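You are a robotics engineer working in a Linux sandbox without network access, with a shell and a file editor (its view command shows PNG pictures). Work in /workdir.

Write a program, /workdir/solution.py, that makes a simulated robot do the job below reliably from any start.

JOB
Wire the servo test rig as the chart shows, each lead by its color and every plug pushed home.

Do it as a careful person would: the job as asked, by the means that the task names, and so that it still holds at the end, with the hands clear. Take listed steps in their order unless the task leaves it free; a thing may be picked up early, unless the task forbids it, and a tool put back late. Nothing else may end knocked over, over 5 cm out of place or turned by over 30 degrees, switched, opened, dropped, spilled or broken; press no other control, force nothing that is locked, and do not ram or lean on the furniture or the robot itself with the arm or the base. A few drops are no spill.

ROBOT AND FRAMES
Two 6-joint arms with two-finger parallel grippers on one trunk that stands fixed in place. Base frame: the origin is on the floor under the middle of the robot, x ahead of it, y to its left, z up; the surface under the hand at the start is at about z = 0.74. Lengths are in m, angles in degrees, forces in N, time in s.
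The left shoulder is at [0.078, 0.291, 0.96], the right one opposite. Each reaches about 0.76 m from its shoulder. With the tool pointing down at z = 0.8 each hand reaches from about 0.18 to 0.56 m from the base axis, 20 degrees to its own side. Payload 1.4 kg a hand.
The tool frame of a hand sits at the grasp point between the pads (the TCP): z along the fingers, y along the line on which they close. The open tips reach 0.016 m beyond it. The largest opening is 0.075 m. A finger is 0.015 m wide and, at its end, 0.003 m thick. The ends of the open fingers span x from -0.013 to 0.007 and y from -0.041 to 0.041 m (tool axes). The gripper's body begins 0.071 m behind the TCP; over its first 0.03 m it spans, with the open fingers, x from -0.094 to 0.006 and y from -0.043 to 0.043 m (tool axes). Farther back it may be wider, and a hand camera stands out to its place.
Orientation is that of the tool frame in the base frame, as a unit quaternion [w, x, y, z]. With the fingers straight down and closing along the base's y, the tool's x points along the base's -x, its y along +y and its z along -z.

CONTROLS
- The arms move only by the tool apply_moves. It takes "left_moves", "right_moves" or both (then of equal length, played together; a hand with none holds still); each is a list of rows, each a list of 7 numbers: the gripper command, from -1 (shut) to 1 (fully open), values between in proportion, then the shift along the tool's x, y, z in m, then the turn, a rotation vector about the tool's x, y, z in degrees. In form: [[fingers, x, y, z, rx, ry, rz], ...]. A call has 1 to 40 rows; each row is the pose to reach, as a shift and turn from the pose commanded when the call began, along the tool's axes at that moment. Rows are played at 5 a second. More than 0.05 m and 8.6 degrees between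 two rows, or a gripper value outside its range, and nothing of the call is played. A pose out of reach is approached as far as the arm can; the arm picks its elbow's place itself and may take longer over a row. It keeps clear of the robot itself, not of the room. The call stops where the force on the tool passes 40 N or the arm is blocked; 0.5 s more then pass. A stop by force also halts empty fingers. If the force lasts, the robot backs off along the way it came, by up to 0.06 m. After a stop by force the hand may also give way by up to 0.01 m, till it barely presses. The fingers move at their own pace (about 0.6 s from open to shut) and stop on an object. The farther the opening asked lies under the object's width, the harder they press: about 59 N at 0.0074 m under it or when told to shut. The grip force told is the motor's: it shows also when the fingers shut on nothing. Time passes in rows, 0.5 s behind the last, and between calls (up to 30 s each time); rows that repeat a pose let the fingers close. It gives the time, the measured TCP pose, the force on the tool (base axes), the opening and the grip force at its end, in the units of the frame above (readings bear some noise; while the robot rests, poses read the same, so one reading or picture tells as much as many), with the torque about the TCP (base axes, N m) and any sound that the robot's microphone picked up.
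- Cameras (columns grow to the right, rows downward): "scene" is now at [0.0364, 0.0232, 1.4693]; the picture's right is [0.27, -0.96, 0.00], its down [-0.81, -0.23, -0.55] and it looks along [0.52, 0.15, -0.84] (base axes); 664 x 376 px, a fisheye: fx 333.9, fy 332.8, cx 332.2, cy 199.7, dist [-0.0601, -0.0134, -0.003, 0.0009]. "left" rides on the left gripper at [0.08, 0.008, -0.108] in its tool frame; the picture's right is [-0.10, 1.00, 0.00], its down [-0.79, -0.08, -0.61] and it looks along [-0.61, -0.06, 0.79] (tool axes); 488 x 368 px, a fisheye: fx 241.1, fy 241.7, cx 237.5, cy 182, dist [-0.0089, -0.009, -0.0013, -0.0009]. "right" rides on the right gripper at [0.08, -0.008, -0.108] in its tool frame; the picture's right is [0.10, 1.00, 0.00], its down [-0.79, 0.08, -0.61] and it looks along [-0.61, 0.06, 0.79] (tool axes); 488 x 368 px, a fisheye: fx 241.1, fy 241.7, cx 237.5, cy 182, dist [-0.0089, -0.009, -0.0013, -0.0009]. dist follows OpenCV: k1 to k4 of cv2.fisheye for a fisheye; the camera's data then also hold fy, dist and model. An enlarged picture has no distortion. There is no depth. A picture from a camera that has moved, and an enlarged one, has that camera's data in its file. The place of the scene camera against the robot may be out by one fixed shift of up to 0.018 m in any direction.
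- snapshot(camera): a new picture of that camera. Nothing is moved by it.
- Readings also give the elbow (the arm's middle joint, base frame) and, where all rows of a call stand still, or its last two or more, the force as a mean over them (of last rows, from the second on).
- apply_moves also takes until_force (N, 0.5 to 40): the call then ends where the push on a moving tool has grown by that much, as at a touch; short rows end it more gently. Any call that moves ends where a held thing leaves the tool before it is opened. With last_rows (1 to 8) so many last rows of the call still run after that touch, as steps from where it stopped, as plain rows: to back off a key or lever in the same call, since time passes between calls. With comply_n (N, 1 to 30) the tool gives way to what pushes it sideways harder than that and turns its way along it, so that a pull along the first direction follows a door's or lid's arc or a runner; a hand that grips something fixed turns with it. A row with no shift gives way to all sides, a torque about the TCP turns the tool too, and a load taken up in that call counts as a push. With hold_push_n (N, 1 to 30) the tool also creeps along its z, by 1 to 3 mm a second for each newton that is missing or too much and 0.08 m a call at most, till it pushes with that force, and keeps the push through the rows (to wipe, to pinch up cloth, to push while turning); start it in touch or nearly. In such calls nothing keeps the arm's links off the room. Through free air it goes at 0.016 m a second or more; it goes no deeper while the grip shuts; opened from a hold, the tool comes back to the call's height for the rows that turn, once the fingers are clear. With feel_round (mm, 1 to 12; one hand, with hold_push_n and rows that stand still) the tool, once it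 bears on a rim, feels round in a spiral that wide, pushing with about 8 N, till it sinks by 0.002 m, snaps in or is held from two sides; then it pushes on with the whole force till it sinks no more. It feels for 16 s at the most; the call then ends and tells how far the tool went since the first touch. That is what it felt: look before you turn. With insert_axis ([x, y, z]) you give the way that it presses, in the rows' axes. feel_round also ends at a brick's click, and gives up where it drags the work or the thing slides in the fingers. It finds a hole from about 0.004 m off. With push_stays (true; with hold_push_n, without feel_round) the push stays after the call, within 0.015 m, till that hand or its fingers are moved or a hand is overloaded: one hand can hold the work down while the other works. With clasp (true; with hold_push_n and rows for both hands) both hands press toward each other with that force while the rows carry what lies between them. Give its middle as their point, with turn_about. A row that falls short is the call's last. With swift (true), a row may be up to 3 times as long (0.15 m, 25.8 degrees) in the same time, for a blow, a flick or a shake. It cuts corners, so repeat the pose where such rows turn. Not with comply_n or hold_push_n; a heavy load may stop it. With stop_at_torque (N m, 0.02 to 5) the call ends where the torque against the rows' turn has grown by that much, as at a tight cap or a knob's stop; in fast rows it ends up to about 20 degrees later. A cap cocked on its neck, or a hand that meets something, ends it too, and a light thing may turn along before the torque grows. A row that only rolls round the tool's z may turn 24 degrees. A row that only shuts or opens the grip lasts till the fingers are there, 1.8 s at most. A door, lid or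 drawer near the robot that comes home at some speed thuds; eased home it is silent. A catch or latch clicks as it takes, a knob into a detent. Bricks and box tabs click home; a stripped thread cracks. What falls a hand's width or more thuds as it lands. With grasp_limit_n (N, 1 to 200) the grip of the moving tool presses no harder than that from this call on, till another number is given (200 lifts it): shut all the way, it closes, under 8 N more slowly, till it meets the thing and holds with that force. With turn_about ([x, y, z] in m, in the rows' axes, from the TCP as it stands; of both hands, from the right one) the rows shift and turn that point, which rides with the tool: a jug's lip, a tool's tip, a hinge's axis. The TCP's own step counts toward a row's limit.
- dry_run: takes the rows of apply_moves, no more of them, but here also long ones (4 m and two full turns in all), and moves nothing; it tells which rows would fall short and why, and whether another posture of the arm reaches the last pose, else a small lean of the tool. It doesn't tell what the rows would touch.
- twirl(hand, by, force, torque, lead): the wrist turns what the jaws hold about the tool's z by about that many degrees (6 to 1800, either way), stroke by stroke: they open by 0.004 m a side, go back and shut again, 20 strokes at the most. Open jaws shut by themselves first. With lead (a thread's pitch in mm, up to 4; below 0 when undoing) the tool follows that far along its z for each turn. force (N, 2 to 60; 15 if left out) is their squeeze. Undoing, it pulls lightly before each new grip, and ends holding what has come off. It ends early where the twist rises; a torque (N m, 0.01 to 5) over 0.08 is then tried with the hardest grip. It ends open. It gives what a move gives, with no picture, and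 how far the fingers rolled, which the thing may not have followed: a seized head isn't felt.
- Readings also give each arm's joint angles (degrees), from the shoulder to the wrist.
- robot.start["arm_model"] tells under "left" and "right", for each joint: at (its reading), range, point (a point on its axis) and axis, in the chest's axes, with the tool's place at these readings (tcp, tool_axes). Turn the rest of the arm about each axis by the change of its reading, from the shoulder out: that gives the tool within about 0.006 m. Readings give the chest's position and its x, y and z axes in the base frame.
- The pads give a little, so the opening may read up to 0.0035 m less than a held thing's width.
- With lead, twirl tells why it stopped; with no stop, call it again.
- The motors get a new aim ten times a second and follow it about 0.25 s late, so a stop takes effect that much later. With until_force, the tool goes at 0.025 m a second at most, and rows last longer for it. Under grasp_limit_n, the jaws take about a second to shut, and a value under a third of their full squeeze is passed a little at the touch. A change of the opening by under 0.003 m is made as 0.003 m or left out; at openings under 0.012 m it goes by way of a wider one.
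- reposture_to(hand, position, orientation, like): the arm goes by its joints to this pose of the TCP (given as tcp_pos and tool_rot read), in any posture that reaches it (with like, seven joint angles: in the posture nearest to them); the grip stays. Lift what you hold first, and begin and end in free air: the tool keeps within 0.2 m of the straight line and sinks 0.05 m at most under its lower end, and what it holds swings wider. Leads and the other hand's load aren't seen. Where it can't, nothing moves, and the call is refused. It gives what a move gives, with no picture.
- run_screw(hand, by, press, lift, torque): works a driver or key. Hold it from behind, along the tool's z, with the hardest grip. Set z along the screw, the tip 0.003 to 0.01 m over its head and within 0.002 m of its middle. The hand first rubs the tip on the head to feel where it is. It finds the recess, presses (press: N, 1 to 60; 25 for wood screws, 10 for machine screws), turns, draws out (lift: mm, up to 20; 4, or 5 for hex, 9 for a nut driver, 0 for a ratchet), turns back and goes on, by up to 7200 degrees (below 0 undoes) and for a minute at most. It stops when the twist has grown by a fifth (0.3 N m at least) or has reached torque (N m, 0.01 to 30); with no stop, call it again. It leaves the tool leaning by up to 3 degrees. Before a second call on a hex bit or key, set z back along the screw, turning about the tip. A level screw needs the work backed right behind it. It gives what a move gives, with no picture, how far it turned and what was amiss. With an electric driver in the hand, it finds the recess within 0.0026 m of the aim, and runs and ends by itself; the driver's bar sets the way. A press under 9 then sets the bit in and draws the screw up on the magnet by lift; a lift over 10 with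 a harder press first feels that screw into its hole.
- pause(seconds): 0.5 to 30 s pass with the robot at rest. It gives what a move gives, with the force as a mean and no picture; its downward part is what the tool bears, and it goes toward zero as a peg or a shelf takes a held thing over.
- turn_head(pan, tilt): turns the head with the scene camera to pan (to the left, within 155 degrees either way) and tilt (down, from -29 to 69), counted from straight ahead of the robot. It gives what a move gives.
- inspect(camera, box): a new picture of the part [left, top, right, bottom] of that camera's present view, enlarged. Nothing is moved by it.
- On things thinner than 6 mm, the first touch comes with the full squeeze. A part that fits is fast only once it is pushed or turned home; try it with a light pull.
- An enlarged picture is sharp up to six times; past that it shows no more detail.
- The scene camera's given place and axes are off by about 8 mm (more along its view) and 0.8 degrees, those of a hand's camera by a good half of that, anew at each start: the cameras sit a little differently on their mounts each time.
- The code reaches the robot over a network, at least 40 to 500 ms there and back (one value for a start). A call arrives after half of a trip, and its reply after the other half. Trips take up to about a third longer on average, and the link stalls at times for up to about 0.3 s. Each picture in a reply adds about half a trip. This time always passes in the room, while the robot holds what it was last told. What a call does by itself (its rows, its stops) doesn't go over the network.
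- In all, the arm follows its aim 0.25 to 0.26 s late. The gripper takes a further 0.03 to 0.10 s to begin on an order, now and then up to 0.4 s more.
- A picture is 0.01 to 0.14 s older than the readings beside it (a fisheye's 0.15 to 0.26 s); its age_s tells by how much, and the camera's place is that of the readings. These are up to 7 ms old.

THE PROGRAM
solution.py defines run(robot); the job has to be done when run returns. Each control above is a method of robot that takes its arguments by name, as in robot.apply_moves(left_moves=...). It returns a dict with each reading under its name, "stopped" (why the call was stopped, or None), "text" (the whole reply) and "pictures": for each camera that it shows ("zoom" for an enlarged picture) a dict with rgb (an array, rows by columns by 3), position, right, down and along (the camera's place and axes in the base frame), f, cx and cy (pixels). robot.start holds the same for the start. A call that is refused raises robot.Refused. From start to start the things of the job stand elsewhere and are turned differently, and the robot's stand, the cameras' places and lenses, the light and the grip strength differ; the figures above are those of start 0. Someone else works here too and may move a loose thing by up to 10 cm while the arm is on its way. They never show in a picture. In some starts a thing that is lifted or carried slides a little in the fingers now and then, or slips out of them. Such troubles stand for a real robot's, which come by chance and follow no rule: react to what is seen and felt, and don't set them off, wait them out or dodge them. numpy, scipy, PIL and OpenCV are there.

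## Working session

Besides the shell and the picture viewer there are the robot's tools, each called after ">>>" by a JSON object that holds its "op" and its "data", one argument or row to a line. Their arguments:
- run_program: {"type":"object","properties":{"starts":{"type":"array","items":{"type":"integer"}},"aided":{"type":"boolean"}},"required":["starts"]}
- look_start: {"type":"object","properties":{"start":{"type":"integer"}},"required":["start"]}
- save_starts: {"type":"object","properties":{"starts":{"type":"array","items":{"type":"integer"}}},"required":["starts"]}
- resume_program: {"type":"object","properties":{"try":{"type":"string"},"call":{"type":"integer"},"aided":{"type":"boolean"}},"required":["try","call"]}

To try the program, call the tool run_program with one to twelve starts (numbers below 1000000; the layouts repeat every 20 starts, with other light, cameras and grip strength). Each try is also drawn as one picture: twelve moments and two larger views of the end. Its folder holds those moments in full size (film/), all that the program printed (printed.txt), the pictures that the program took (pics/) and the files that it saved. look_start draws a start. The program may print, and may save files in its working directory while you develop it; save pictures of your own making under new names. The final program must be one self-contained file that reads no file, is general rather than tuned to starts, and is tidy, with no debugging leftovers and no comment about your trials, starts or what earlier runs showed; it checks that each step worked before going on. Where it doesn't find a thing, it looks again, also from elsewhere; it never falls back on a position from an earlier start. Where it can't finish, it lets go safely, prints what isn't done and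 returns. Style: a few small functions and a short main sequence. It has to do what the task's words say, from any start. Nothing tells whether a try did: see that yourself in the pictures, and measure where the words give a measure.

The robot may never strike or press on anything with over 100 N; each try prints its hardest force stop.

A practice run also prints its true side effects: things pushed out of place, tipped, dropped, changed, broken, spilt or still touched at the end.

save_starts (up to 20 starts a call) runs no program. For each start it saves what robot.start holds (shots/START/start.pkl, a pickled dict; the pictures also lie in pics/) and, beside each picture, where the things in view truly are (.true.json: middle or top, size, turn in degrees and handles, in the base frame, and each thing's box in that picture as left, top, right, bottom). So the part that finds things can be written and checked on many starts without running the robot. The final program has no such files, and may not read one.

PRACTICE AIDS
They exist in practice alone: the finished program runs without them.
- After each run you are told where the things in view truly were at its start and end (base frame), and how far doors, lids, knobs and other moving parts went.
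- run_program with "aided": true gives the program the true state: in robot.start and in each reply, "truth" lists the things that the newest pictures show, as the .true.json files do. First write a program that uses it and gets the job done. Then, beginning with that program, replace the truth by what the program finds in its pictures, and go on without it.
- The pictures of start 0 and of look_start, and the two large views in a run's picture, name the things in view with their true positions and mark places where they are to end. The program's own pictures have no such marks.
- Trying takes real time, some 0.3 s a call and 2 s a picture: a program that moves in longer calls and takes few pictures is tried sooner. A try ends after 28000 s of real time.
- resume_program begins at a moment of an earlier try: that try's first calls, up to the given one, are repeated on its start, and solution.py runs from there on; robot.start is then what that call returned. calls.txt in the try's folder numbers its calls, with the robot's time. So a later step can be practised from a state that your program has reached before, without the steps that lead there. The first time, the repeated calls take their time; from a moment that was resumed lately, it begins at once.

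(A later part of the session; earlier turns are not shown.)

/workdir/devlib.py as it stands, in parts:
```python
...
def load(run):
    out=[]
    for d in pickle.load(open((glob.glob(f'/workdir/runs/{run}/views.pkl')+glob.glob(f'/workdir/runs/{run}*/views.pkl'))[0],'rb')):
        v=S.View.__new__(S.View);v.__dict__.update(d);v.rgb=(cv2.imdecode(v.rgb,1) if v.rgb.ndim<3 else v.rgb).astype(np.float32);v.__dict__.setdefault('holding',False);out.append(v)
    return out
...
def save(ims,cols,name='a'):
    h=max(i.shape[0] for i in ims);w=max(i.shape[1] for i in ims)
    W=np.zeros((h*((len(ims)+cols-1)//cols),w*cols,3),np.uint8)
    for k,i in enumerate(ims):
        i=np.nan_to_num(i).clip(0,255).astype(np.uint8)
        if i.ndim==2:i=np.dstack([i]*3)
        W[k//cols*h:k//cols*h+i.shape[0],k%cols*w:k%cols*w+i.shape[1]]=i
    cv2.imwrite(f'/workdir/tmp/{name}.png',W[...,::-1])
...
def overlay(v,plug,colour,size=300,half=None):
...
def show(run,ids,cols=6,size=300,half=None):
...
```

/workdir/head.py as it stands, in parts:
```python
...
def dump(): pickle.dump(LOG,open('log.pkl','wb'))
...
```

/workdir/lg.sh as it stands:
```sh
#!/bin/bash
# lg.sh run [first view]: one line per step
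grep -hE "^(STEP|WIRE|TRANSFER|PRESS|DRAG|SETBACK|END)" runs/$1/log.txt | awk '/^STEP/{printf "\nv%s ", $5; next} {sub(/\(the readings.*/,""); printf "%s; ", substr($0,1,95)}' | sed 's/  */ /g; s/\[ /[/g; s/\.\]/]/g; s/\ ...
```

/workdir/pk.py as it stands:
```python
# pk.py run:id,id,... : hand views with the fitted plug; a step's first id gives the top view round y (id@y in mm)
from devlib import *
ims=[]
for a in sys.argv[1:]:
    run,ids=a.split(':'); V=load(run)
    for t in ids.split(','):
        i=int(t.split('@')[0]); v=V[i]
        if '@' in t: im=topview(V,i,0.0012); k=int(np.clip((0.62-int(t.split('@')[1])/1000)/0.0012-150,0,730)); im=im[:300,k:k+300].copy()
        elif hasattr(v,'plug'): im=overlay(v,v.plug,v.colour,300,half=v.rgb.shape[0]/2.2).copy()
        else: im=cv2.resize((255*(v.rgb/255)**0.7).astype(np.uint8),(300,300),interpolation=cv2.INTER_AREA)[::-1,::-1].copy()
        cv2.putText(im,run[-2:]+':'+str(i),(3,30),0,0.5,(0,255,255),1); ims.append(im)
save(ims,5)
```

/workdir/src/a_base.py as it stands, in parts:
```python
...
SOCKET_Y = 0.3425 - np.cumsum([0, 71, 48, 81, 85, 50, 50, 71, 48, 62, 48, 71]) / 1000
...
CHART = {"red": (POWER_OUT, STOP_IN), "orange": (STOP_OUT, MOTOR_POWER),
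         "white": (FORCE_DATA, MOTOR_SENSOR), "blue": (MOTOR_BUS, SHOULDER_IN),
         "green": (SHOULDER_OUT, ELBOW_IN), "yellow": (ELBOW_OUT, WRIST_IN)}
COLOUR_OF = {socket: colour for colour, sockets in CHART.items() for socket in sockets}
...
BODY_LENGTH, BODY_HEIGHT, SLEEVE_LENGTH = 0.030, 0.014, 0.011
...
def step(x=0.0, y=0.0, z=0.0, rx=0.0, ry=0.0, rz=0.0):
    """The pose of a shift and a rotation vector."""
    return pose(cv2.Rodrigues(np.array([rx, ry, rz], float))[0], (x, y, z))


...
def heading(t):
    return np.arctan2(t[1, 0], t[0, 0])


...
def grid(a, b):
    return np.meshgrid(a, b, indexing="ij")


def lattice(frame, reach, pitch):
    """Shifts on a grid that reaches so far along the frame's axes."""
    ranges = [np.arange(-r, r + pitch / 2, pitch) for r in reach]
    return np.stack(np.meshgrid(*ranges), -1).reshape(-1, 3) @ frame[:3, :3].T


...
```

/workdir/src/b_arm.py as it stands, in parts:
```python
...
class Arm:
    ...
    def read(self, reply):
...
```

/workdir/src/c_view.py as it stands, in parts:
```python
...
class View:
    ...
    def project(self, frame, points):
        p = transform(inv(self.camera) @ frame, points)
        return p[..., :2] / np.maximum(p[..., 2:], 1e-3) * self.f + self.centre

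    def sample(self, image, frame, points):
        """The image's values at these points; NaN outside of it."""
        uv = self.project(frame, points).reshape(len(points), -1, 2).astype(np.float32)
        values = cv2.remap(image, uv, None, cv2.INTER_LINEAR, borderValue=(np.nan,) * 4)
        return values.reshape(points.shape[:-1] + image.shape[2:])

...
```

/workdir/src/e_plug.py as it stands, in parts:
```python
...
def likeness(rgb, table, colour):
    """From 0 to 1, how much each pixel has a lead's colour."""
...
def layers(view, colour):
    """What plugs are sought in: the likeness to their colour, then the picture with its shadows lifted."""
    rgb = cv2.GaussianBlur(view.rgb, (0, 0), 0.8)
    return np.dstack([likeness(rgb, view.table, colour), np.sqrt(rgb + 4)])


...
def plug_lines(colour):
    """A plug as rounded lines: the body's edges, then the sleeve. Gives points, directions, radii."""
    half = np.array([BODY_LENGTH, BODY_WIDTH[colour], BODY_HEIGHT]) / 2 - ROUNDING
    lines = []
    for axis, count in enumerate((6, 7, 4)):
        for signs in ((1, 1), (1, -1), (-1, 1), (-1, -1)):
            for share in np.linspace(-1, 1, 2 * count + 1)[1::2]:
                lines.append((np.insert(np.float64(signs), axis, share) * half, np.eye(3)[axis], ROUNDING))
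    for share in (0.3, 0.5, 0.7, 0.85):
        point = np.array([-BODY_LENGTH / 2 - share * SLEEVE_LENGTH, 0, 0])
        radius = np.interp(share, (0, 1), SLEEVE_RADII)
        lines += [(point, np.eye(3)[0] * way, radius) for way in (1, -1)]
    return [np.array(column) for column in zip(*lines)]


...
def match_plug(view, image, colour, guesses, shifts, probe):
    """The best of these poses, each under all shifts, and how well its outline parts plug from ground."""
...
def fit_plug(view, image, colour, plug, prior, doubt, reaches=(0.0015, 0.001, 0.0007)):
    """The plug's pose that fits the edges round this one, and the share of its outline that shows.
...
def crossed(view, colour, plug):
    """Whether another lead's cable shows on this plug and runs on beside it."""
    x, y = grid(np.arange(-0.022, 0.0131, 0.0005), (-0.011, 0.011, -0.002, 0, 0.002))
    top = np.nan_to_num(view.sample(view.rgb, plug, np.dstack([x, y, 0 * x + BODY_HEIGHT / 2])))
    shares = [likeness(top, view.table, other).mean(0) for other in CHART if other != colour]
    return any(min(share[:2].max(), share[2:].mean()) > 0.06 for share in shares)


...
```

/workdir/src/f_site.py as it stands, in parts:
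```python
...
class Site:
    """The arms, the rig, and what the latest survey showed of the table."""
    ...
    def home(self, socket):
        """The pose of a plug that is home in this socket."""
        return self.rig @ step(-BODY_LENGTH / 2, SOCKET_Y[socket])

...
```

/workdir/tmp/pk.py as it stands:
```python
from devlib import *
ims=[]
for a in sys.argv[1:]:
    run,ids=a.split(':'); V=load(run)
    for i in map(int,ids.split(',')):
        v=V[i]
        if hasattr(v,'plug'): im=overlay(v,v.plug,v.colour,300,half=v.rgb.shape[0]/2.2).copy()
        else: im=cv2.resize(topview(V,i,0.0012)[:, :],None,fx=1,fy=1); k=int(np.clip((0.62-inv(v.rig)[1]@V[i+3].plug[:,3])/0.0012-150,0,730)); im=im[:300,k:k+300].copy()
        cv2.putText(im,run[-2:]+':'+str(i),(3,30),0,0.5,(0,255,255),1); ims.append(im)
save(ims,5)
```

View /workdir/tmp/a.png

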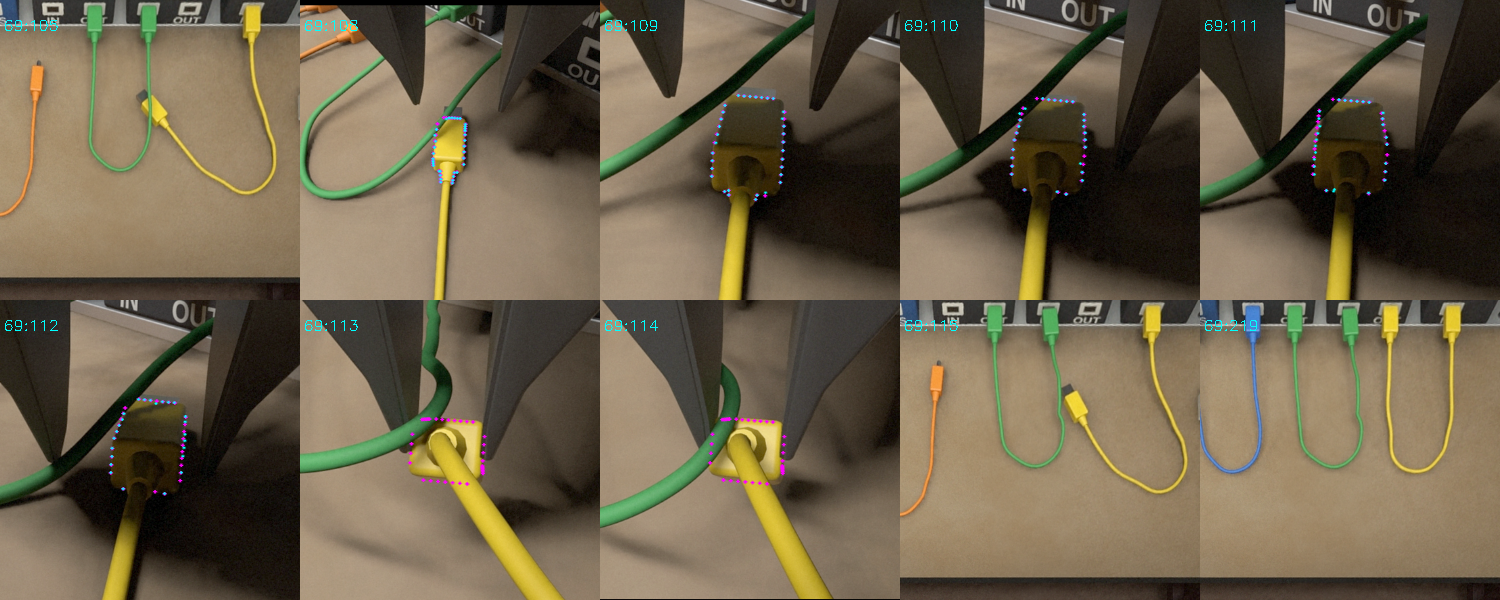

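```bash
cd /workdir && cat > tmp/seat.py <<'E'
from devlib import *
import re
for run in sys.argv[1:]:
    V=load(run); L=open(f'/workdir/runs/{run}/log.txt').read()
    steps=[(int(a),eval(b)) for a,b in re.findall(r'STEP t \S+ view (\d+) wired (\[.*\])',L)]
    s=Site.__new__(Site); out={}
    for i,wired in steps:
        if i+3>len(V): continue
        s.rig=V[i].rig
        for colour in CHART:
            ks=[k for k in CHART[colour] if k in wired]
            if not ks: continue
            for k in ks:
                j=int(np.argmin(abs(np.array([0.4,0,-0.4])-SOCKET_Y[k]))); v=V[i+j]
                c=v.project(s.home(k),[(0,0,0)])[0]
                key=(colour,j)
                if getattr(v,'key',None)!=key: v.key=key; v.im=layers(v,colour)
                sh=lattice(s.rig,(0.008,0.004,0),0.001)-0.006*s.rig[:3,0]
                p,sc=match_plug(v,v.im,colour,[s.home(k)],sh,0.0018)
                p2,sc2=match_plug(v,v.im,colour,[p@step(rz=a) for a in np.radians(np.arange(-8,9,1))],lattice(s.rig,(0.002,0.002,0),0.00025),0.001)
                p3,share=fit_plug(v,v.im,colour,p2,p2,(0.003,0.003,0.0001,0.01,0.01,0.05))
                f=lambda p:np.r_[(inv(s.home(k))@p)[:2,3]*1000,np.degrees(heading(inv(s.home(k))@p))]
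                out.setdefault(k,[]).append(np.r_[f(p)[0],f(p2),f(p3),sc,share])
    pickle.dump(out,open(f'/workdir/tmp/seat_{run}.pkl','wb'))
    print(run)
    for k,o in sorted(out.items()):
        o=np.array(o); d=o[:,:7]-o[0,:7]
        print('  ',k,len(o),'first',o[0].round(1),'min',d.min(0).round(1),'max',d.max(0).round(1))
E
(./py tmp/seat.py 028_start69 028_start70 028_start74 > tmp/s1.txt &  ./py tmp/seat.py 028_start64 028_start72 028_start67 > tmp/s2.txt; wait); cat tmp/s1.txt | head -27
```

```text
028_start69
   0 12 first [-2.  -2.   0.  -0.  -1.   0.   0.3  1.   0.7] min [ 0.   0.  -0.3  0.   0.  -0.1  0. ] max [0.  0.3 0.  0.  0.2 0.3 1.2]
   1 11 first [-2.  -1.8 -0.   1.  -1.1  0.  -0.1  0.9  0.7] min [ 0.  -0.3 -0.2 -1.   0.  -0.3 -0.2] max [0.  0.  0.  0.  0.1 0.1 0.8]
   2 7 first [-2.  -1.5  0.5  3.  -1.2  0.   0.3  0.9  0.8] min [ 0.  -0.  -0.3 -1.  -0.1 -0.1 -0.1] max [0.  0.2 0.  0.  0.2 0.  0.1]
   3 2 first [-3.  -2.  -0.8 -2.  -1.1 -0.1 -0.3  0.7  0.8] min [ 0.  0.  0.  0.  0.  0. -0.] max [0.  0.  0.3 1.  0.2 0.1 0. ]
   4 6 first [-2.  -1.3  0.3  2.  -0.3  0.   0.3  1.   0.6] min [ 0.   0.   0.   0.  -0.2 -0.  -0.2] max [0.  0.  0.3 0.  0.1 0.5 1.1]
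   5 1 first [-2.  -2.5  0.5  2.  -0.9  0.3  0.9  0.8  0.7] min [0. 0. 0. 0. 0. 0. 0.] max [0. 0. 0. 0. 0. 0. 0.]
   6 4 first [-1.  -0.5  0.  -0.  -0.2 -0.  -0.   0.9  0.8] min [ 0.  -0.3  0.  -1.  -0.   0.  -0.2] max [0.  0.  0.3 0.  0.1 0.1 0. ]
   7 5 first [-1.  -0.8  0.  -0.  -0.1  0.1  0.3  0.9  0.8] min [ 0.   0.   0.   0.  -0.1 -0.1 -0.2] max [0.  0.  0.3 0.  0.  0.1 0.1]
   8 13 first [-1.  -1.   0.3 -0.   0.1  0.1 -0.2  1.   0.7] min [-1.  -0.3 -0.3  0.  -0.  -0.2 -0. ] max [0.  0.  0.  0.  0.  0.1 0.4]
   9 14 first [-2.  -1.3  0.3 -0.  -0.1  0.1  0.   0.9  0.7] min [-2.  -3.  -2.5  0.  -3.6 -2.  -0.1] max [0. 0. 0. 6. 0. 0. 5.]
   10 8 first [-2.  -0.  -0.5  2.  -0.5  0.3  0.2  0.8  0.8] min [ 0.  -0.5  0.   0.  -0.1 -0.2  0. ] max [1.  0.  0.  0.  0.1 0.  0.8]
   11 10 first [-0.  -0.  -1.   2.  -0.6  0.1  0.9  0.8  0.6] min [-1.  -0.5  0.  -1.   0.  -0.3 -0.5] max [0.  0.  0.  0.  0.2 0.  0.2]
028_start70
   0 11 first [-1.  -1.   0.   1.  -0.2 -0.1  0.   1.   0.7] min [ 0.   0.   0.  -1.  -0.1 -0.2 -0.7] max [0.  0.  0.  0.  0.1 0.1 0. ]
   1 10 first [-2.  -1.5 -0.5  0.  -0.5 -0.4 -0.5  0.9  0.8] min [ 0.  -0.   0.   0.  -0.1  0.  -0.4] max [0.  0.  0.2 0.  0.  0.2 0.1]
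   2 7 first [-2.  -1.5 -0.2  0.  -0.6 -0.2 -0.7  0.9  0.8] min [-0.  -0.   0.   0.  -0.1 -0.2  0. ] max [0.  0.2 0.  1.  0.1 0.  1.1]
   3 2 first [-2.  -1.2 -0.3  0.  -0.3 -0.3 -0.4  0.8  0.8] min [ 0.   0.   0.   0.  -0.1 -0.1  0. ] max [0. 0. 0. 0. 0. 0. 0.]
   4 6 first [-1.  -0.7 -0.   1.   0.3  0.5  2.3  1.   0.8] min [ 0.   0.   0.   0.  -0.   0.  -0.2] max [0.  0.  0.3 0.  0.1 0.1 0.1]
   5 1 first [-2.  -2.  -0.5 -1.  -0.5  0.1  0.9  0.7  0.9] min [0. 0. 0. 0. 0. 0. 0.] max [0. 0. 0. 0. 0. 0. 0.]
   6 5 first [-1.  -0.5  0.   0.   0.2 -0.1 -0.1  1.   0.9] min [ 0.   0.   0.   0.  -0.1 -0.  -0.1] max [0.  0.  0.  0.  0.  0.1 0.2]
   7 4 first [-1.  -0.2 -0.8  1.   0.2 -0.8  1.   1.   0.7] min [ 0.  -0.  -0.3  0.  -0.1 -0.1 -0. ] max [0. 0. 0. 0. 0. 0. 0.]
   8 13 first [-1.  -0.5 -0.5  0.   0.5 -0.6 -0.2  1.   0.8] min [-1.  -0.5  0.  -2.  -0.5  0.  -1.2] max [0.  0.  0.5 0.  0.  0.7 0. ]
   9 12 first [-1.  -0.7 -0.2 -1.   0.1 -0.  -0.2  0.9  0.6] min [-1.  -0.7 -0.  -3.  -0.3 -0.1 -3.6] max [0.  0.  1.5 0.  0.1 1.3 0.2]
   10 8 first [ 0.  -0.  -0.8  2.  -0.5  0.3  3.3  0.8  0.7] min [-5.  -5.   0.  -1.  -0.9 -0.1 -1.5] max [0.  0.  2.3 0.  0.  0.4 0. ]
   11 9 first [ 0.  -0.3 -1.   2.  -0.7 -0.3  2.4  0.7  0.6] min [ 0.  -0.5  0.   0.   0.  -0.   0. ] max [0.  0.  0.5 2.  0.1 0.1 0.7]
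028_start74
```

```bash
cd /workdir && cat > tmp/seat.py <<'E'
from devlib import *
import re
for run in sys.argv[1:]:
    V=load(run); L=open(f'/workdir/runs/{run}/log.txt').read()
    steps=[(int(a),eval(b)) for a,b in re.findall(r'STEP t \S+ view (\d+) wired (\[.*\])',L)]
    s=Site.__new__(Site); out={}
    for i,wired in steps:
        if i+3>len(V): continue
        s.rig=V[i].rig
        for colour in CHART:
            for k in [k for k in CHART[colour] if k in wired]:
                j=int(np.argmin(abs(np.array([0.4,0,-0.4])-SOCKET_Y[k]))); v=V[i+j]
                key=(colour,j)
                if getattr(v,'key',None)!=key: v.key=key; v.im=layers(v,colour)
                sh=lattice(s.rig,(0.008,0.004,0),0.001)-0.006*s.rig[:3,0]
                p,sc=match_plug(v,v.im,colour,[s.home(k)],sh,0.0018)
                p3,share=fit_plug(v,v.im,colour,p,p,(0.003,0.003,0.0001,0.01,0.01,0.05),(0.002,0.0015,0.001))
                f=lambda p:np.r_[(inv(s.home(k))@p)[:2,3]*1000,np.degrees(heading(inv(s.home(k))@p))]
                out.setdefault(k,[]).append(np.r_[i,f(p)[0],f(p3),sc,share])
        for v in V[i:i+3]: v.im=v.rgb=None
    pickle.dump(out,open(f'/workdir/tmp/seat_{run}.pkl','wb'))
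    a=np.concatenate([np.array(o) for o in out.values()])
    print(run,'x pct',np.percentile(a[:,2],[0,2,50,100]).round(1),[(k,[(int(r[0]),round(r[2],1),round(r[5],2)) for r in o if r[2]<-1.8 or r[2]<o[0][2]-1][:3],round(o[0][2],1)) for k,o in out.items() if any(r[2]<-1.8 or r[2]<o[0][2]-1 for r in o)],flush=True)
E
R=$(cd runs; ls -d 028_start* 026_start*); A=$(echo $R | cut -d' ' -f1-11); B=$(echo $R | cut -d' ' -f12-); (./py tmp/seat.py $A > tmp/s1.txt &  ./py tmp/seat.py $B > tmp/s2.txt; wait); cat tmp/s1.txt tmp/s2.txt | sed 's/np.float64//g' | cut -c1-260
```

```text
026_start20 x pct [-0.4 -0.3  0.1  0.6] []
026_start22 x pct [-0.7 -0.6  0.1  0.7] []
026_start26 x pct [-0.9 -0.9 -0.3  0.2] []
026_start28 x pct [-1.2 -1.1 -0.6  0.3] []
026_start33 x pct [-0.9 -0.9 -0.1  0.4] []
026_start34 x pct [-4.  -3.5 -1.3  2.5] [(8, [(332, (-3.4), (0.87)), (338, (-3.4), (0.87)), (352, (-3.5), (0.86))], (-0.7)), (9, [(359, (-1.8), (0.84)), (373, (-2.0), (0.84)), (379, (-1.9), (0.86))], (-0.9)), (11, [(126, (-1.8), (0.72)), (185, (-3.1), (0.72)),
026_start37 x pct [-0.6 -0.6  0.1  0.9] []
026_start38 x pct [-0.8 -0.7 -0.3  0.3] []
026_start39 x pct [-0.9 -0.9 -0.2  0.5] []
026_start52 x pct [-0.7 -0.6  0.3  1.2] []
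028_start61 x pct [-1.2 -0.7  0.2  0.7] []
028_start63 x pct [-1.7 -1.6  0.   0.4] []
028_start64 x pct [-0.9 -0.8  0.3  0.8] []
028_start65 x pct [-1.6 -1.6 -0.5  0.3] []
028_start67 x pct [-0.7 -0.6 -0.2  0.4] []
028_start69 x pct [-3.7 -3.7 -0.6  0.1] [(9, [(115, (-3.7), (0.85)), (131, (-3.7), (0.84)), (144, (-3.7), (0.85))], (-0.1))]
028_start70 x pct [-0.9 -0.8 -0.2  0.5] []
028_start71 x pct [-0.7 -0.7 -0.2  0.6] []
028_start72 x pct [-0.8 -0.8  0.2  1. ] []
028_start74 x pct [-0.8 -0.7  0.   0.4] []
028_start75 x pct [0.1 0.2 0.6 1. ] []
028_start76 x pct [-0.2 -0.1  0.3  0.8] []
```

```bash
cd /workdir && cat > tmp/foot.py <<'E'
from devlib import *
import re
ims=[]
for run in sys.argv[1:]:
    V=load(run); L=open(f'/workdir/runs/{run}/log.txt').read()
    wired=[]
    for line in L.splitlines():
        if line.startswith('STEP'): wired=eval(line.split('wired ')[1])
        m=re.match(r'\s+chosen #(\d+) (\w+) score (\S+)',line)
        if m:
            v=V[int(m[1])]; colour=m[2]; plug=v.plug
            x,y=grid(np.arange(-0.02,0.0201,0.0005),np.arange(-0.016,0.0161,0.0005))
            top=np.nan_to_num(v.sample(v.rgb,plug,np.dstack([x,y,0*x+BODY_HEIGHT/2])))
            sh={o:float((likeness(top,v.table,o)>0.6).mean()) for o in CHART if o!=colour}
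            fixed={COLOUR_OF[k] for k in wired}
            o=max(sh,key=sh.get); f=max([sh[c] for c in fixed-{colour}],default=0)
            if sh[o]>0.01:
                print(run,m[1],colour,o,'%.3f'%sh[o],'fixed %.3f'%f,crossed(v,colour,plug),flush=True)
                im=overlay(v,plug,colour,220,half=v.rgb.shape[0]/4).copy(); cv2.putText(im,'%s:%s %s %.2f %.2f'%(run[-2:],m[1],o[0],sh[o],f),(3,14),0,0.5,(0,255,255),1); ims.append(im)
save(ims,7)
E
./py tmp/foot.py $(cd runs; ls -d 028_start* 026_start*) | wc -l
```

```text
192
```

View /workdir/tmp/a.png

```text
read_image /workdir/tmp/a.png failed: ret.returncode=1, ret.stderr=b'convert: the picture is 1540x6160 pixels; each side may be at most 4096\n'
```

```bash
cd /workdir && cat > tmp/foot.py <<'E'
from devlib import *
import re
out=[]
for run in sys.argv[1:]:
    V=load(run); L=open(f'/workdir/runs/{run}/log.txt').read()
    wired=[]
    for line in L.splitlines():
        if line.startswith('STEP'): wired=eval(line.split('wired ')[1])
        m=re.match(r'\s+chosen #(\d+) (\w+) score (\S+)',line)
        if m:
            v=V[int(m[1])]; colour=m[2]; plug=v.plug
            x,y=grid(np.arange(-0.03,0.0301,0.0005),np.arange(-0.025,0.0251,0.0005))
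            top=np.nan_to_num(v.sample(v.rgb,plug,np.dstack([x,y,0*x+BODY_HEIGHT/2])))
            out.append(dict(run=run,n=int(m[1]),colour=colour,top=top,table=v.table,fixed={COLOUR_OF[k] for k in wired},crossed=crossed(v,colour,plug)))
pickle.dump(out,open('tmp/foot.pkl','wb'))
E
./py tmp/foot.py $(cd runs; ls -d 028_start* 026_start*); cat > tmp/foot2.py <<'E'
from devlib import *
D=pickle.load(open('tmp/foot.pkl','rb'))
st={}
for d in D:
    top=d['top'][20:101,18:83]
    for o in CHART:
        if o!=d['colour']:
            st.setdefault((d['colour'],o),[]).append((likeness(top,d['table'],o)>0.6).mean())
for c in CHART:
    print(c,[ (o[0],np.percentile(st[c,o],[50,90,100]).round(3).tolist()) for o in CHART if o!=c])
E
./py tmp/foot2.py
```

```text
red [('o', [0.0, 0.003, 0.009]), ('w', [0.006, 0.01, 0.013]), ('b', [0.0, 0.0, 0.0]), ('g', [0.0, 0.0, 0.0]), ('y', [0.0, 0.005, 0.012])]
orange [('r', [0.0, 0.0, 0.04]), ('w', [0.005, 0.112, 0.122]), ('b', [0.0, 0.0, 0.003]), ('g', [0.0, 0.0, 0.151]), ('y', [0.01, 0.297, 0.308])]
white [('r', [0.0, 0.0, 0.0]), ('o', [0.0, 0.001, 0.003]), ('b', [0.0, 0.0, 0.01]), ('g', [0.0, 0.0, 0.124]), ('y', [0.001, 0.009, 0.02])]
blue [('r', [0.0, 0.0, 0.16]), ('o', [0.0, 0.0, 0.001]), ('w', [0.02, 0.039, 0.093]), ('g', [0.0, 0.0, 0.123]), ('y', [0.0, 0.0, 0.073])]
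green [('r', [0.0, 0.0, 0.001]), ('o', [0.0, 0.0, 0.096]), ('w', [0.0, 0.04, 0.18]), ('b', [0.0, 0.0, 0.0]), ('y', [0.001, 0.011, 0.017])]
yellow [('r', [0.0, 0.0, 0.001]), ('o', [0.001, 0.014, 0.746]), ('w', [0.0, 0.054, 0.126]), ('b', [0.0, 0.0, 0.041]), ('g', [0.0, 0.022, 0.193])]
```

```bash
cd /workdir && cat > tmp/foot2.py <<'E'
from devlib import *
D=pickle.load(open('tmp/foot.pkl','rb'))
ims=[]
for d in D:
    top=d['top'][20:101][:,np.r_[18:29,72:83]]
    sh={o:(likeness(top,d['table'],o)>0.6).mean() for o in CHART if o!=d['colour']}
    o=max(sh,key=sh.get); f=max([sh[c] for c in d['fixed']-{d['colour']}],default=0)
    if sh[o]>0.005:
        im=cv2.resize((255*(d['top']/255)**0.7).astype(np.uint8)[::-1,::-1],None,fx=1.7,fy=1.7)
        cv2.putText(im,'%s:%s %s %s'%(d['run'][-2:],d['n'],o[0],'X'*d['crossed']),(3,14),0,0.5,(0,255,255),1); cv2.putText(im,'%.3f %.3f'%(sh[o],f),(3,30),0,0.5,(0,255,255),1); ims.append(im)
print(len(D),len(ims)); save(ims[:45],9)
E
./py tmp/foot2.py
```

```text
436 80
```

View /workdir/tmp/a.png

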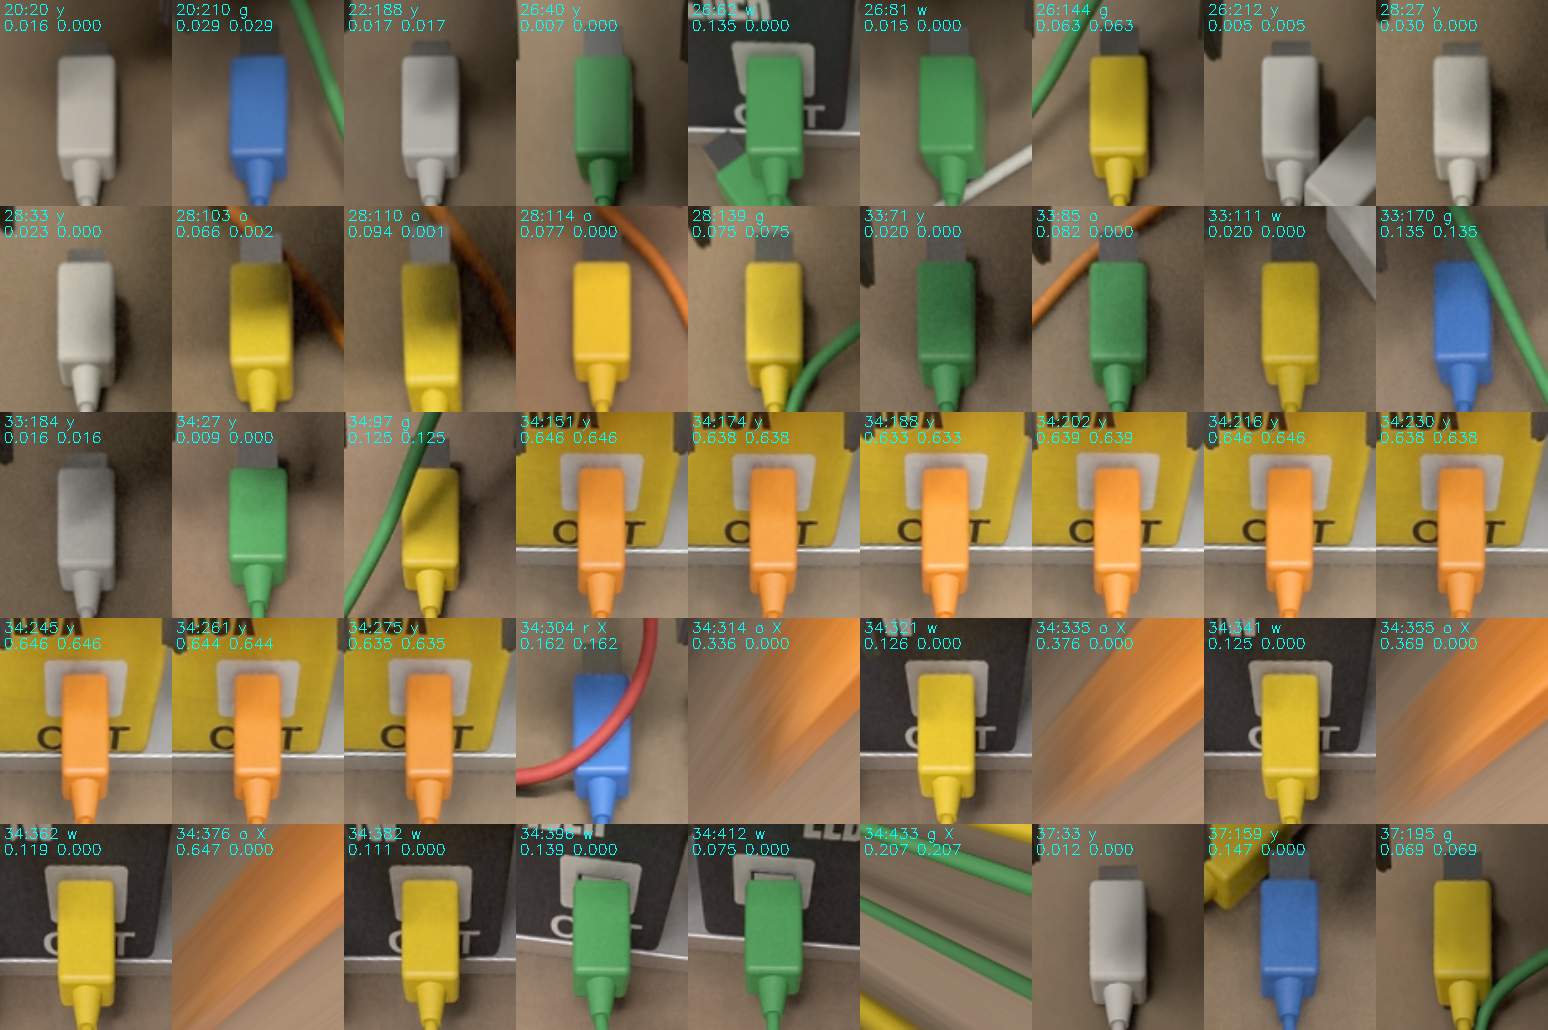

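```bash
cd /workdir && cat > tmp/lands.py <<'E'
import re,glob,sys,numpy as np
from collections import defaultdict
SY=342.5-np.cumsum([0,71,48,81,85,50,50,71,48,62,48,71])
st=defaultdict(list)
for f in sorted(sum([glob.glob(f'runs/{r}_start*/log.txt') for r in sys.argv[1:]],[])):
    steps=open(f).read().split('STEP ')
    for a,b in zip(steps,steps[1:]):
        m=re.search(r'LAND (\w+) \[\s*(\S+)\s+(\S+?)\s*\] aside (\S+) heading (\S+)',a); k=re.search(r'(WIRE|TRANSFER|PRESS) (\w+)',a)
        if not m or not k or 'SETBACK' in a: continue
        y=float(m[3]); aside=int(m[4]); c=k[2]
        p=eval(re.search(c+r' seats \[.*?\] (\[.*\])',b)[1])[:2]
        if not p: print(f,c,'none'); continue
        p=max(p,key=lambda q:abs(q[2]-y)) if k[1]=='TRANSFER' else p[0]
        s=np.sign(aside)
        st[k[1][0],c,round(y,-1) if k[1]=='WIRE' else 0,aside,m[1][0]].append((f[5:8]+f[14:16],int(m[5]),p[1],int(s*(p[2]-y)),int(s*p[3])))
for k,v in sorted(st.items()):
    print(k,' '.join('h%d:(%d,%d,%d)'%t[1:] for t in v))
E
python3 tmp/lands.py 026 028
```

```text
runs/026_start34/log.txt orange none
runs/026_start34/log.txt orange none
runs/026_start34/log.txt orange none
runs/026_start34/log.txt orange none
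runs/026_start34/log.txt orange none
runs/026_start34/log.txt orange none
runs/026_start34/log.txt orange none
runs/026_start34/log.txt orange none
runs/026_start34/log.txt orange none
('P', 'green', 0, -160, 'r') h0:(-126,93,38)
('P', 'yellow', 0, -60, 'r') h2:(-144,-307,43) h2:(-143,-307,43)
('P', 'yellow', 0, 90, 'r') h2:(-143,307,-43) h2:(-141,309,-39)
('T', 'blue', 0, -120, 'l') h-1:(-111,99,9) h2:(-104,85,2)
('T', 'blue', 0, 60, 'l') h-1:(-117,68,7)
('T', 'blue', 0, 120, 'l') h-1:(-128,90,18)
('T', 'orange', 0, -120, 'l') h-1:(-116,98,8) h-1:(-106,101,12)
('T', 'white', 0, -200, 'r') h1:(-132,151,25)
('T', 'white', 0, -120, 'r') h28:(-95,133,1) h28:(-100,100,-10) h-1:(-126,109,20) h0:(-120,90,22) h28:(-111,129,16) h1:(-133,89,14) h-1:(-99,97,20) h-1:(-133,99,27) h-1:(-130,101,20) h28:(-105,118,8) h31:(-100,124,17) h0:(-136,109,26) h29:(-103,130,3) h0:(-146,98,30) h2:(-122,88,13) h28:(-93,131,16) h2:(-113,107,2)
('T', 'white', 0, -60, 'r') h0:(-132,93,11) h-1:(-87,76,-3) h0:(-101,92,4)
('T', 'white', 0, 120, 'r') h-1:(-116,104,14) h-1:(-129,92,14) h0:(-115,96,15)
('T', 'yellow', 0, 60, 'l') h-30:(-52,71,-27) h0:(-112,92,11) h-29:(-80,117,150)
('T', 'yellow', 0, 120, 'l') h-28:(-93,135,5)
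('T', 'yellow', 0, 160, 'l') h-1:(-130,121,14) h2:(-123,129,28)
('T', 'yellow', 0, 200, 'l') h-1:(-123,158,37)
('W', 'blue', -110.0, 90, 'l') h-1:(-96,105,25) h2:(-91,118,32)
('W', 'blue', -110.0, 120, 'l') h0:(-110,123,45) h-1:(-103,123,44) h1:(-93,118,35) h-1:(-221,150,89) h-1:(-116,121,44) h-1:(-109,126,44) h-1:(-122,127,48) h1:(-113,121,46) h0:(-110,122,45) h0:(-110,116,41) h0:(-107,118,41) h2:(-105,119,43)
('W', 'blue', -40.0, -60, 'l') h-1:(-98,94,35) h0:(-96,108,30) h1:(-103,106,36) h2:(-92,97,32) h-1:(-84,94,27)
('W', 'green', -160.0, -120, 'r') h0:(-100,129,26)
('W', 'orange', 220.0, -120, 'l') h-1:(-123,120,50) h-1:(-128,119,50) h0:(-126,117,49) h-1:(-117,138,57) h0:(-104,115,30) h1:(-136,82,108) h-1:(-117,109,39) h-1:(-121,116,46) h-1:(-120,114,46) h-1:(-107,119,42) h2:(-137,119,50) h1:(-119,116,37) h0:(-139,127,52) h1:(-142,122,55) h0:(-116,123,45) h0:(-128,120,49) h2:(-136,116,51) h-1:(-112,120,42) h2:(-107,124,39)
('W', 'red', 340.0, -120, 'l') h-1:(-118,122,46)
('W', 'white', 140.0, -120, 'l') h-1:(-114,119,46) h1:(-118,118,44) h-1:(-116,120,42) h-1:(-112,115,46) h1:(-126,118,52) h0:(-123,119,49) h0:(-102,115,38) h0:(-121,113,26) h2:(-123,121,47)
('W', 'white', 140.0, -60, 'l') h-1:(-112,112,42)
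('W', 'yellow', -340.0, 60, 'r') h-1:(-67,89,22) h0:(-96,105,34) h2:(-92,111,36) h1:(-82,97,31) h-1:(-90,98,33) h-1:(-89,113,33) h0:(-102,108,38) h1:(-70,91,24) h2:(-79,96,24)
('W', 'yellow', -340.0, 200, 'r') h-1:(-129,170,48)
('W', 'yellow', -270.0, -90, 'l') h-10:(-106,104,42)
('W', 'yellow', -270.0, -90, 'r') h0:(-96,110,34) h2:(-95,107,28) h-1:(-94,108,31)
```

```bash
cd /workdir && ./lg.sh 028_start64 | head -14; grep -B7 "^SETBACK" runs/028_start64/log.txt | cut -c1-170; echo; grep -B22 "^SETBACK" runs/028_start65/log.txt | cut -c1-120;  grep -B9 "^SETBACK" runs/028_start72/log.txt | cut -c1-120; grep -B11 "^SETBACK" runs/028_start74/log.txt | cut -c1-120
```

```text
v11 T white [-101 -393] >[-95 -500] -1 r 0 0; 
v18 T white [-93 -339] >[-95 -420] -1 r 0 0; 
v24 T blue [-153 391] >[-95 500] -1 l 0 0; 
v33 T blue [-107 308] >[-95 420] -1 l 0 0; 
v39 W green [-115 -180] >8 l b-35 0; !! out of reach; 
v43 T green [-115 -180] >[-95 -140] -1 l 1 0; 
v49 W green [-94 -228] >9 r b35 0; !! out of reach; 
v56 T green [-92 -226] >[-95 -260] -1 r 1 0; 
v62 W green [-99 -155] >8 l b-35 0; 
v75 W green [-104 -261] >9 r b35 0; 
v87 T red [-134 196] >[-95 340] -1 l 1 0; 
v93 W red [-97 340] >0 l b31 -0.12; 
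v112 W red [-118 220] >1 l b23 0; 
   blue seats [(0.21, -10), (0.17, 2)] [(0.92, -118, 470, 14), (0.9, -93, 418, 14)]
   green seats [(0.17, 2), (0.17, 2)] [(0.97, -115, -180, 25), (0.95, -86, -242, 25)]
   yellow seats [(0.17, 2), (0.18, 2)] [(0.84, -90, 60, -16), (0.83, -73, 126, -16)]
WIRE green [-115. -180.] -> 8 left bearing -35 0
   find0.02 #42 green score 0.89 share 0.92 [352.4   11.48 746.16] [ -0.55 -11.13] 25.3
   find0.10 #42 green score 0.95 share 0.92 [351.85  11.28 746.98] [-1.26 -9.24] 25.1
   chosen #42 green score 0.88 share 0.00 [352.4   11.48 746.16] [ -0.55 -11.13] 25.3
SETBACK green out of reach
--
   chosen #52 green score 0.96 share 0.00 [371.98 -32.31 743.64] [ 0.45 -7.91] -13.6
   find0.02 #53 green score 0.55 share 0.76 [372.39 -30.54 746.97] [ 0.71 -7.94] -8.9
   pick miss 0 [ 0.99  1.26  6.03 -0.3  -0.23 -4.55]
   find0.02 #54 green score 0.54 share 0.67 [364.41 -29.13 742.47] [ 0.74 -8.11] 0.7
   pick miss 1 [ 7.75 -1.97  4.15 -1.55  0.14 -9.35]
   find0.02 #55 green score 0.32 share 0.53 [355.35 -31.06 742.59] [  1.97 -11.03] -12.7
   pick miss 4 [ 9.61  7.62  2.3   2.52  2.54 13.39]
SETBACK green out of reach

   line [-0.2   0.   -0.09  0.11  0.19 -0.05] hit [2.32 0.15]
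   line [-0.09  0.05  0.12 -0.27 -0.18 -0.21] hit [0.2  0.79]
   rig fit 116 5 5 med 0.042 bias 0.09 [-0.62  1.64 -0.1   0.06 -0.   -0.02]
   rig fit 116 5 5 med 0.034 bias 0.05 [-0.38 -0.27 -1.24  0.13 -0.02 -0.07]
   tip [-5.51 -1.49 -2.29]
   line [ 0.07 -0.1   0.25 -0.25  0.09 -0.08] hit [-0.21  0.11]
   rig fit 117 6 6 med 0.018 bias 0.04 [ 0.81 -1.59 -0.21 -0.06 -0.    0.  ]
   rig fit 117 6 6 med 0.003 bias 0.04 [ 0.64  0.37 -1.13 -0.11 -0.02 -0.05]
   tip [-6.6   1.7  -2.95]
   line [-0.22  0.15 -0.25  0.35 -0.32 -0.16] hit [0.68 0.8 ]
   rig fit 118 5 5 med 0.043 bias 0.08 [-0.57  2.    0.02  0.05 -0.   -0.01]
   rig fit 118 5 5 med 0.006 bias -0.01 [-0.26  0.01 -0.87  0.   -0.02 -0.01]
   tip [-5.33 -1.43 -2.67]
   line [ 0.   -0.01 -0.16  0.05 -0.01  0.  ] hit [-0.04 -0.02]
   rig fit 119 6 6 med 0.023 bias 0.03 [ 0.75 -1.9  -0.01 -0.06 -0.    0.01]
   rig fit 119 6 6 med 0.024 bias -0.85 [ 0.21 -0.09  0.35 -0.33 -0.02  0.06]
   tip [-7.74  2.08 -3.89]
   line [ 0.01  0.19 -0.14  0.2  -0.09  0.02] hit [-0.43  1.25]
   rig fit 120 5 5 med 0.042 bias 0.10 [-0.74  1.78 -0.27  0.06 -0.   -0.02]
   rig fit 120 4 4 med 0.007 bias -0.00 [-0.11 -0.12 -0.49 -0.08 -0.02  0.01]
   tip [-5.   -2.1  -1.56]
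   laid [ 463.14 -285.53  748.6 ]
SETBACK yellow the yellow plug does not line up
TRANSFER white [ -62. -300.] -> [ -95. -420.] 0 right 0 0
   find0.02 #32 white score 0.94 share 0.89 [ 400.04 -154.33  745.58] [-1.05 -0.49] 18.6
   find0.10 #32 white score 0.95 share 0.92 [ 400.41 -153.91  744.89] [ 1.87 -1.65] 19.1
   chosen #32 white score 0.89 share 0.00 [ 400.04 -154.33  745.58] [-1.05 -0.49] 18.6
   find0.02 #33 white score 0.45 share 0.90 [ 401.94 -154.41  744.34] [-0.86 -0.88] 17.9
   pick miss 0 [-0.81  1.04 11.36  0.14  0.24  0.82]
   find0.02 #34 white score 0.39 share 0.83 [ 395.84 -161.04  743.52] [-0.13  0.42] 15.0
   pick miss 4 [17.64  7.    6.5   0.49 -3.64  2.75]
   find0.02 #35 white score 0.30 share 0.22 [ 399.13 -154.21  745.15] [0.16 0.49] 7.3
SETBACK white the white plug has moved
   find0.02 #118 orange score 0.91 share 1.00 [415.27 -66.23 750.94] [-0.3  -0.35] 20.0
   find0.10 #118 orange score 0.97 share 1.00 [415.97 -66.12 750.01] [-0.18 -2.25] 20.4
   chosen #118 orange score 0.93 share 0.00 [415.27 -66.23 750.94] [-0.3  -0.35] 20.0
   find0.02 #119 orange score 0.48 share 0.70 [421.89 -75.33 745.18] [-1.41 -0.44] 11.7
   pick miss 0 [-9.11  9.78  8.19 -0.7   0.67  8.42]
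   find0.02 #120 orange score 0.54 share 0.61 [437.02 -75.15 749.71] [-1.71 -1.27] 10.4
   pick miss 4 [-15.19   0.57  -1.01  -0.18   0.54   1.21]
   find0.02 #121 orange score 0.57 share 0.97 [431.43 -75.5  751.98] [-0.19  3.07] 14.2
   pick miss 5 [ 7.29  1.2  -2.6   0.31 -4.87 -3.34]
   find0.02 #122 orange score 0.57 share 0.61 [432.54 -75.96 750.83] [0.74 6.54] 12.5
   pick miss 8 [-1.95  2.34 -3.02  0.04 -3.32  1.69]
SETBACK orange the fingers do not get round the orange plug
```

```bash
cd /workdir && ./lg.sh 028_start72 | head -12; ./py pk.py 028_start72:29@-330,32,33,34 028_start74:115@-70,118,119,120,121 028_start70:11@-200
```

```text
v11 T blue [-66 345] >[-95 500] 0 l 0 0; 
v17 T blue [-91 313] >[-95 420] 0 l 0 0; 
v23 T white [-142 -358] >[-95 -500] 0 r 1 0; 
v29 T white [-62 -300] >[-95 -420] 0 r 0 0; !! has moved; 
v36 T white [-80 -318] >[-95 -420] 0 r 0 0; 
v43 T green [-140 -234] >[-95 -180] 0 r 1 0; 
v48 W green [-92 -179] >8 r b36 -0.12; 
v61 W green [-100 -291] >9 r b30 0; 
v73 T white [-163 -368] >[-95 -500] 0 r 1 0; 
v79 T white [-127 -225] >[-95 -420] 0 r 0 0; 
v85 W red [-66 202] >0 l b25 0; 
```

View /workdir/tmp/a.png

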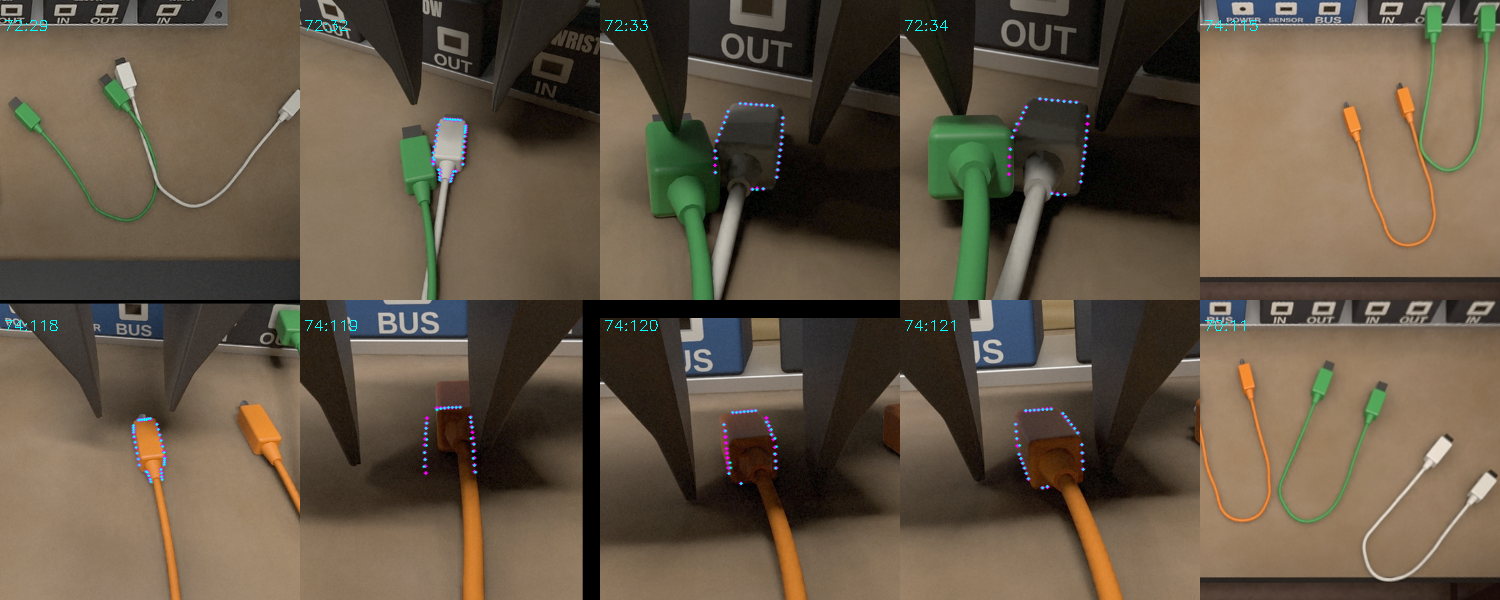

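```bash
cd /workdir && ./lg.sh 028_start65 | sed -n 8,12p; awk '/WIRE yellow \[ -95. -379/{f=1} f{print; n++} n>26{exit}' runs/028_start65/log.txt | cut -c1-130; ./py -c "
from devlib import *
show('028_start65',[110,111,112,113,116,117],3,500,half=260)"
```

```text
v63 W red [-110 260] >0 l b13 0; 
v76 W red [-105 198] >1 l b4 0; 
v89 W yellow [-82 102] >10 r b11 -0.09; 
v102 W yellow [-95 -379] >11 r b2 0; !! does not line up; 
v121 W yellow [-64 -346] >11 r b2 0; 
WIRE yellow [ -95. -379.] -> 11 right bearing 2 0
   find0.02 #105 yellow score 0.79 share 1.00 [ 439.51 -323.44  747.1 ] [ 1.18 -0.88] -29.0
   find0.10 #105 yellow score 0.95 share 0.97 [ 440.5  -323.82  745.39] [ 0.44 -5.96] -29.5
   chosen #105 yellow score 0.88 share 0.00 [ 439.51 -323.44  747.1 ] [ 1.18 -0.88] -29.0
   find0.02 #106 yellow score 0.88 share 0.97 [ 439.76 -325.41  747.05] [0.36 0.51] -29.5
   pick miss 0 [ 0.43  9.26 15.38  0.68 -2.5   1.11]
   find0.02 #107 yellow score 0.89 share 0.93 [ 438.75 -324.76  747.12] [-0.01  0.42] -29.3
   pick miss 4 [ 1.46  0.93  0.86  0.06 -0.07  0.12]
   width 0.0157
   hold #108 yellow score 0.50 share 0.50 [ 398.7  -288.57  798.97] [-0.59 21.76] 0.8
   hold #109 yellow score 0.50 share 0.50 [ 417.29 -287.07  797.26] [-0.47 28.41] 1.0
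   hold [ 1.07  0.    0.4   0.   -0.07  0.  ] 0.0157
   rig fit 110 17 18 med 0.033 bias 0.37 [ 0.77  1.38 -1.94  0.24  0.66  0.26]
   rig fit 111 13 13 med 0.017 bias -0.00 [-0.28 -0.03 -0.55 -0.15 -0.04  0.09]
   line [-0.03  0.22 -0.46 -0.11  0.07  0.08] hit [0.48 8.42]
   swung to [-0.15  0.48  8.42]
   rig fit 112 2 2 med 0.004 bias 0.01 [ 0.31 -0.    1.03  0.01  0.   -0.  ]
   rig fit 112 4 4 med 0.021 bias -0.01 [-0.44  0.58 -0.59 -0.04 -0.02  0.01]
   tip [-3.15  0.07  6.36]
   FELT right yellow [-3.15  0.07  6.36]
   line [ 0.08 -0.09  0.11 -0.49 -0.09  0.02] hit [-0.97 -0.07]
   line [ 0.19  0.16 -0.37  0.47 -0.03 -0.23] hit [-1.61  0.63]
   line [-0.06 -0.08 -0.06 -0.07  0.2  -0.07] hit [ 1.2  -0.28]
   line [-0.03 -0.01 -0.23  0.03 -0.15 -0.08] hit [-0.24 -0.19]
   rig fit 113 6 6 med 0.028 bias 0.06 [ 1.61 -1.87 -0.23  0.14 -0.   -0.06]
   rig fit 113 5 5 med 0.004 bias -0.00 [-0.21  0.24 -0.35 -0.02 -0.02 -0.  ]
   tip [-9.1   1.49 -3.91]
```

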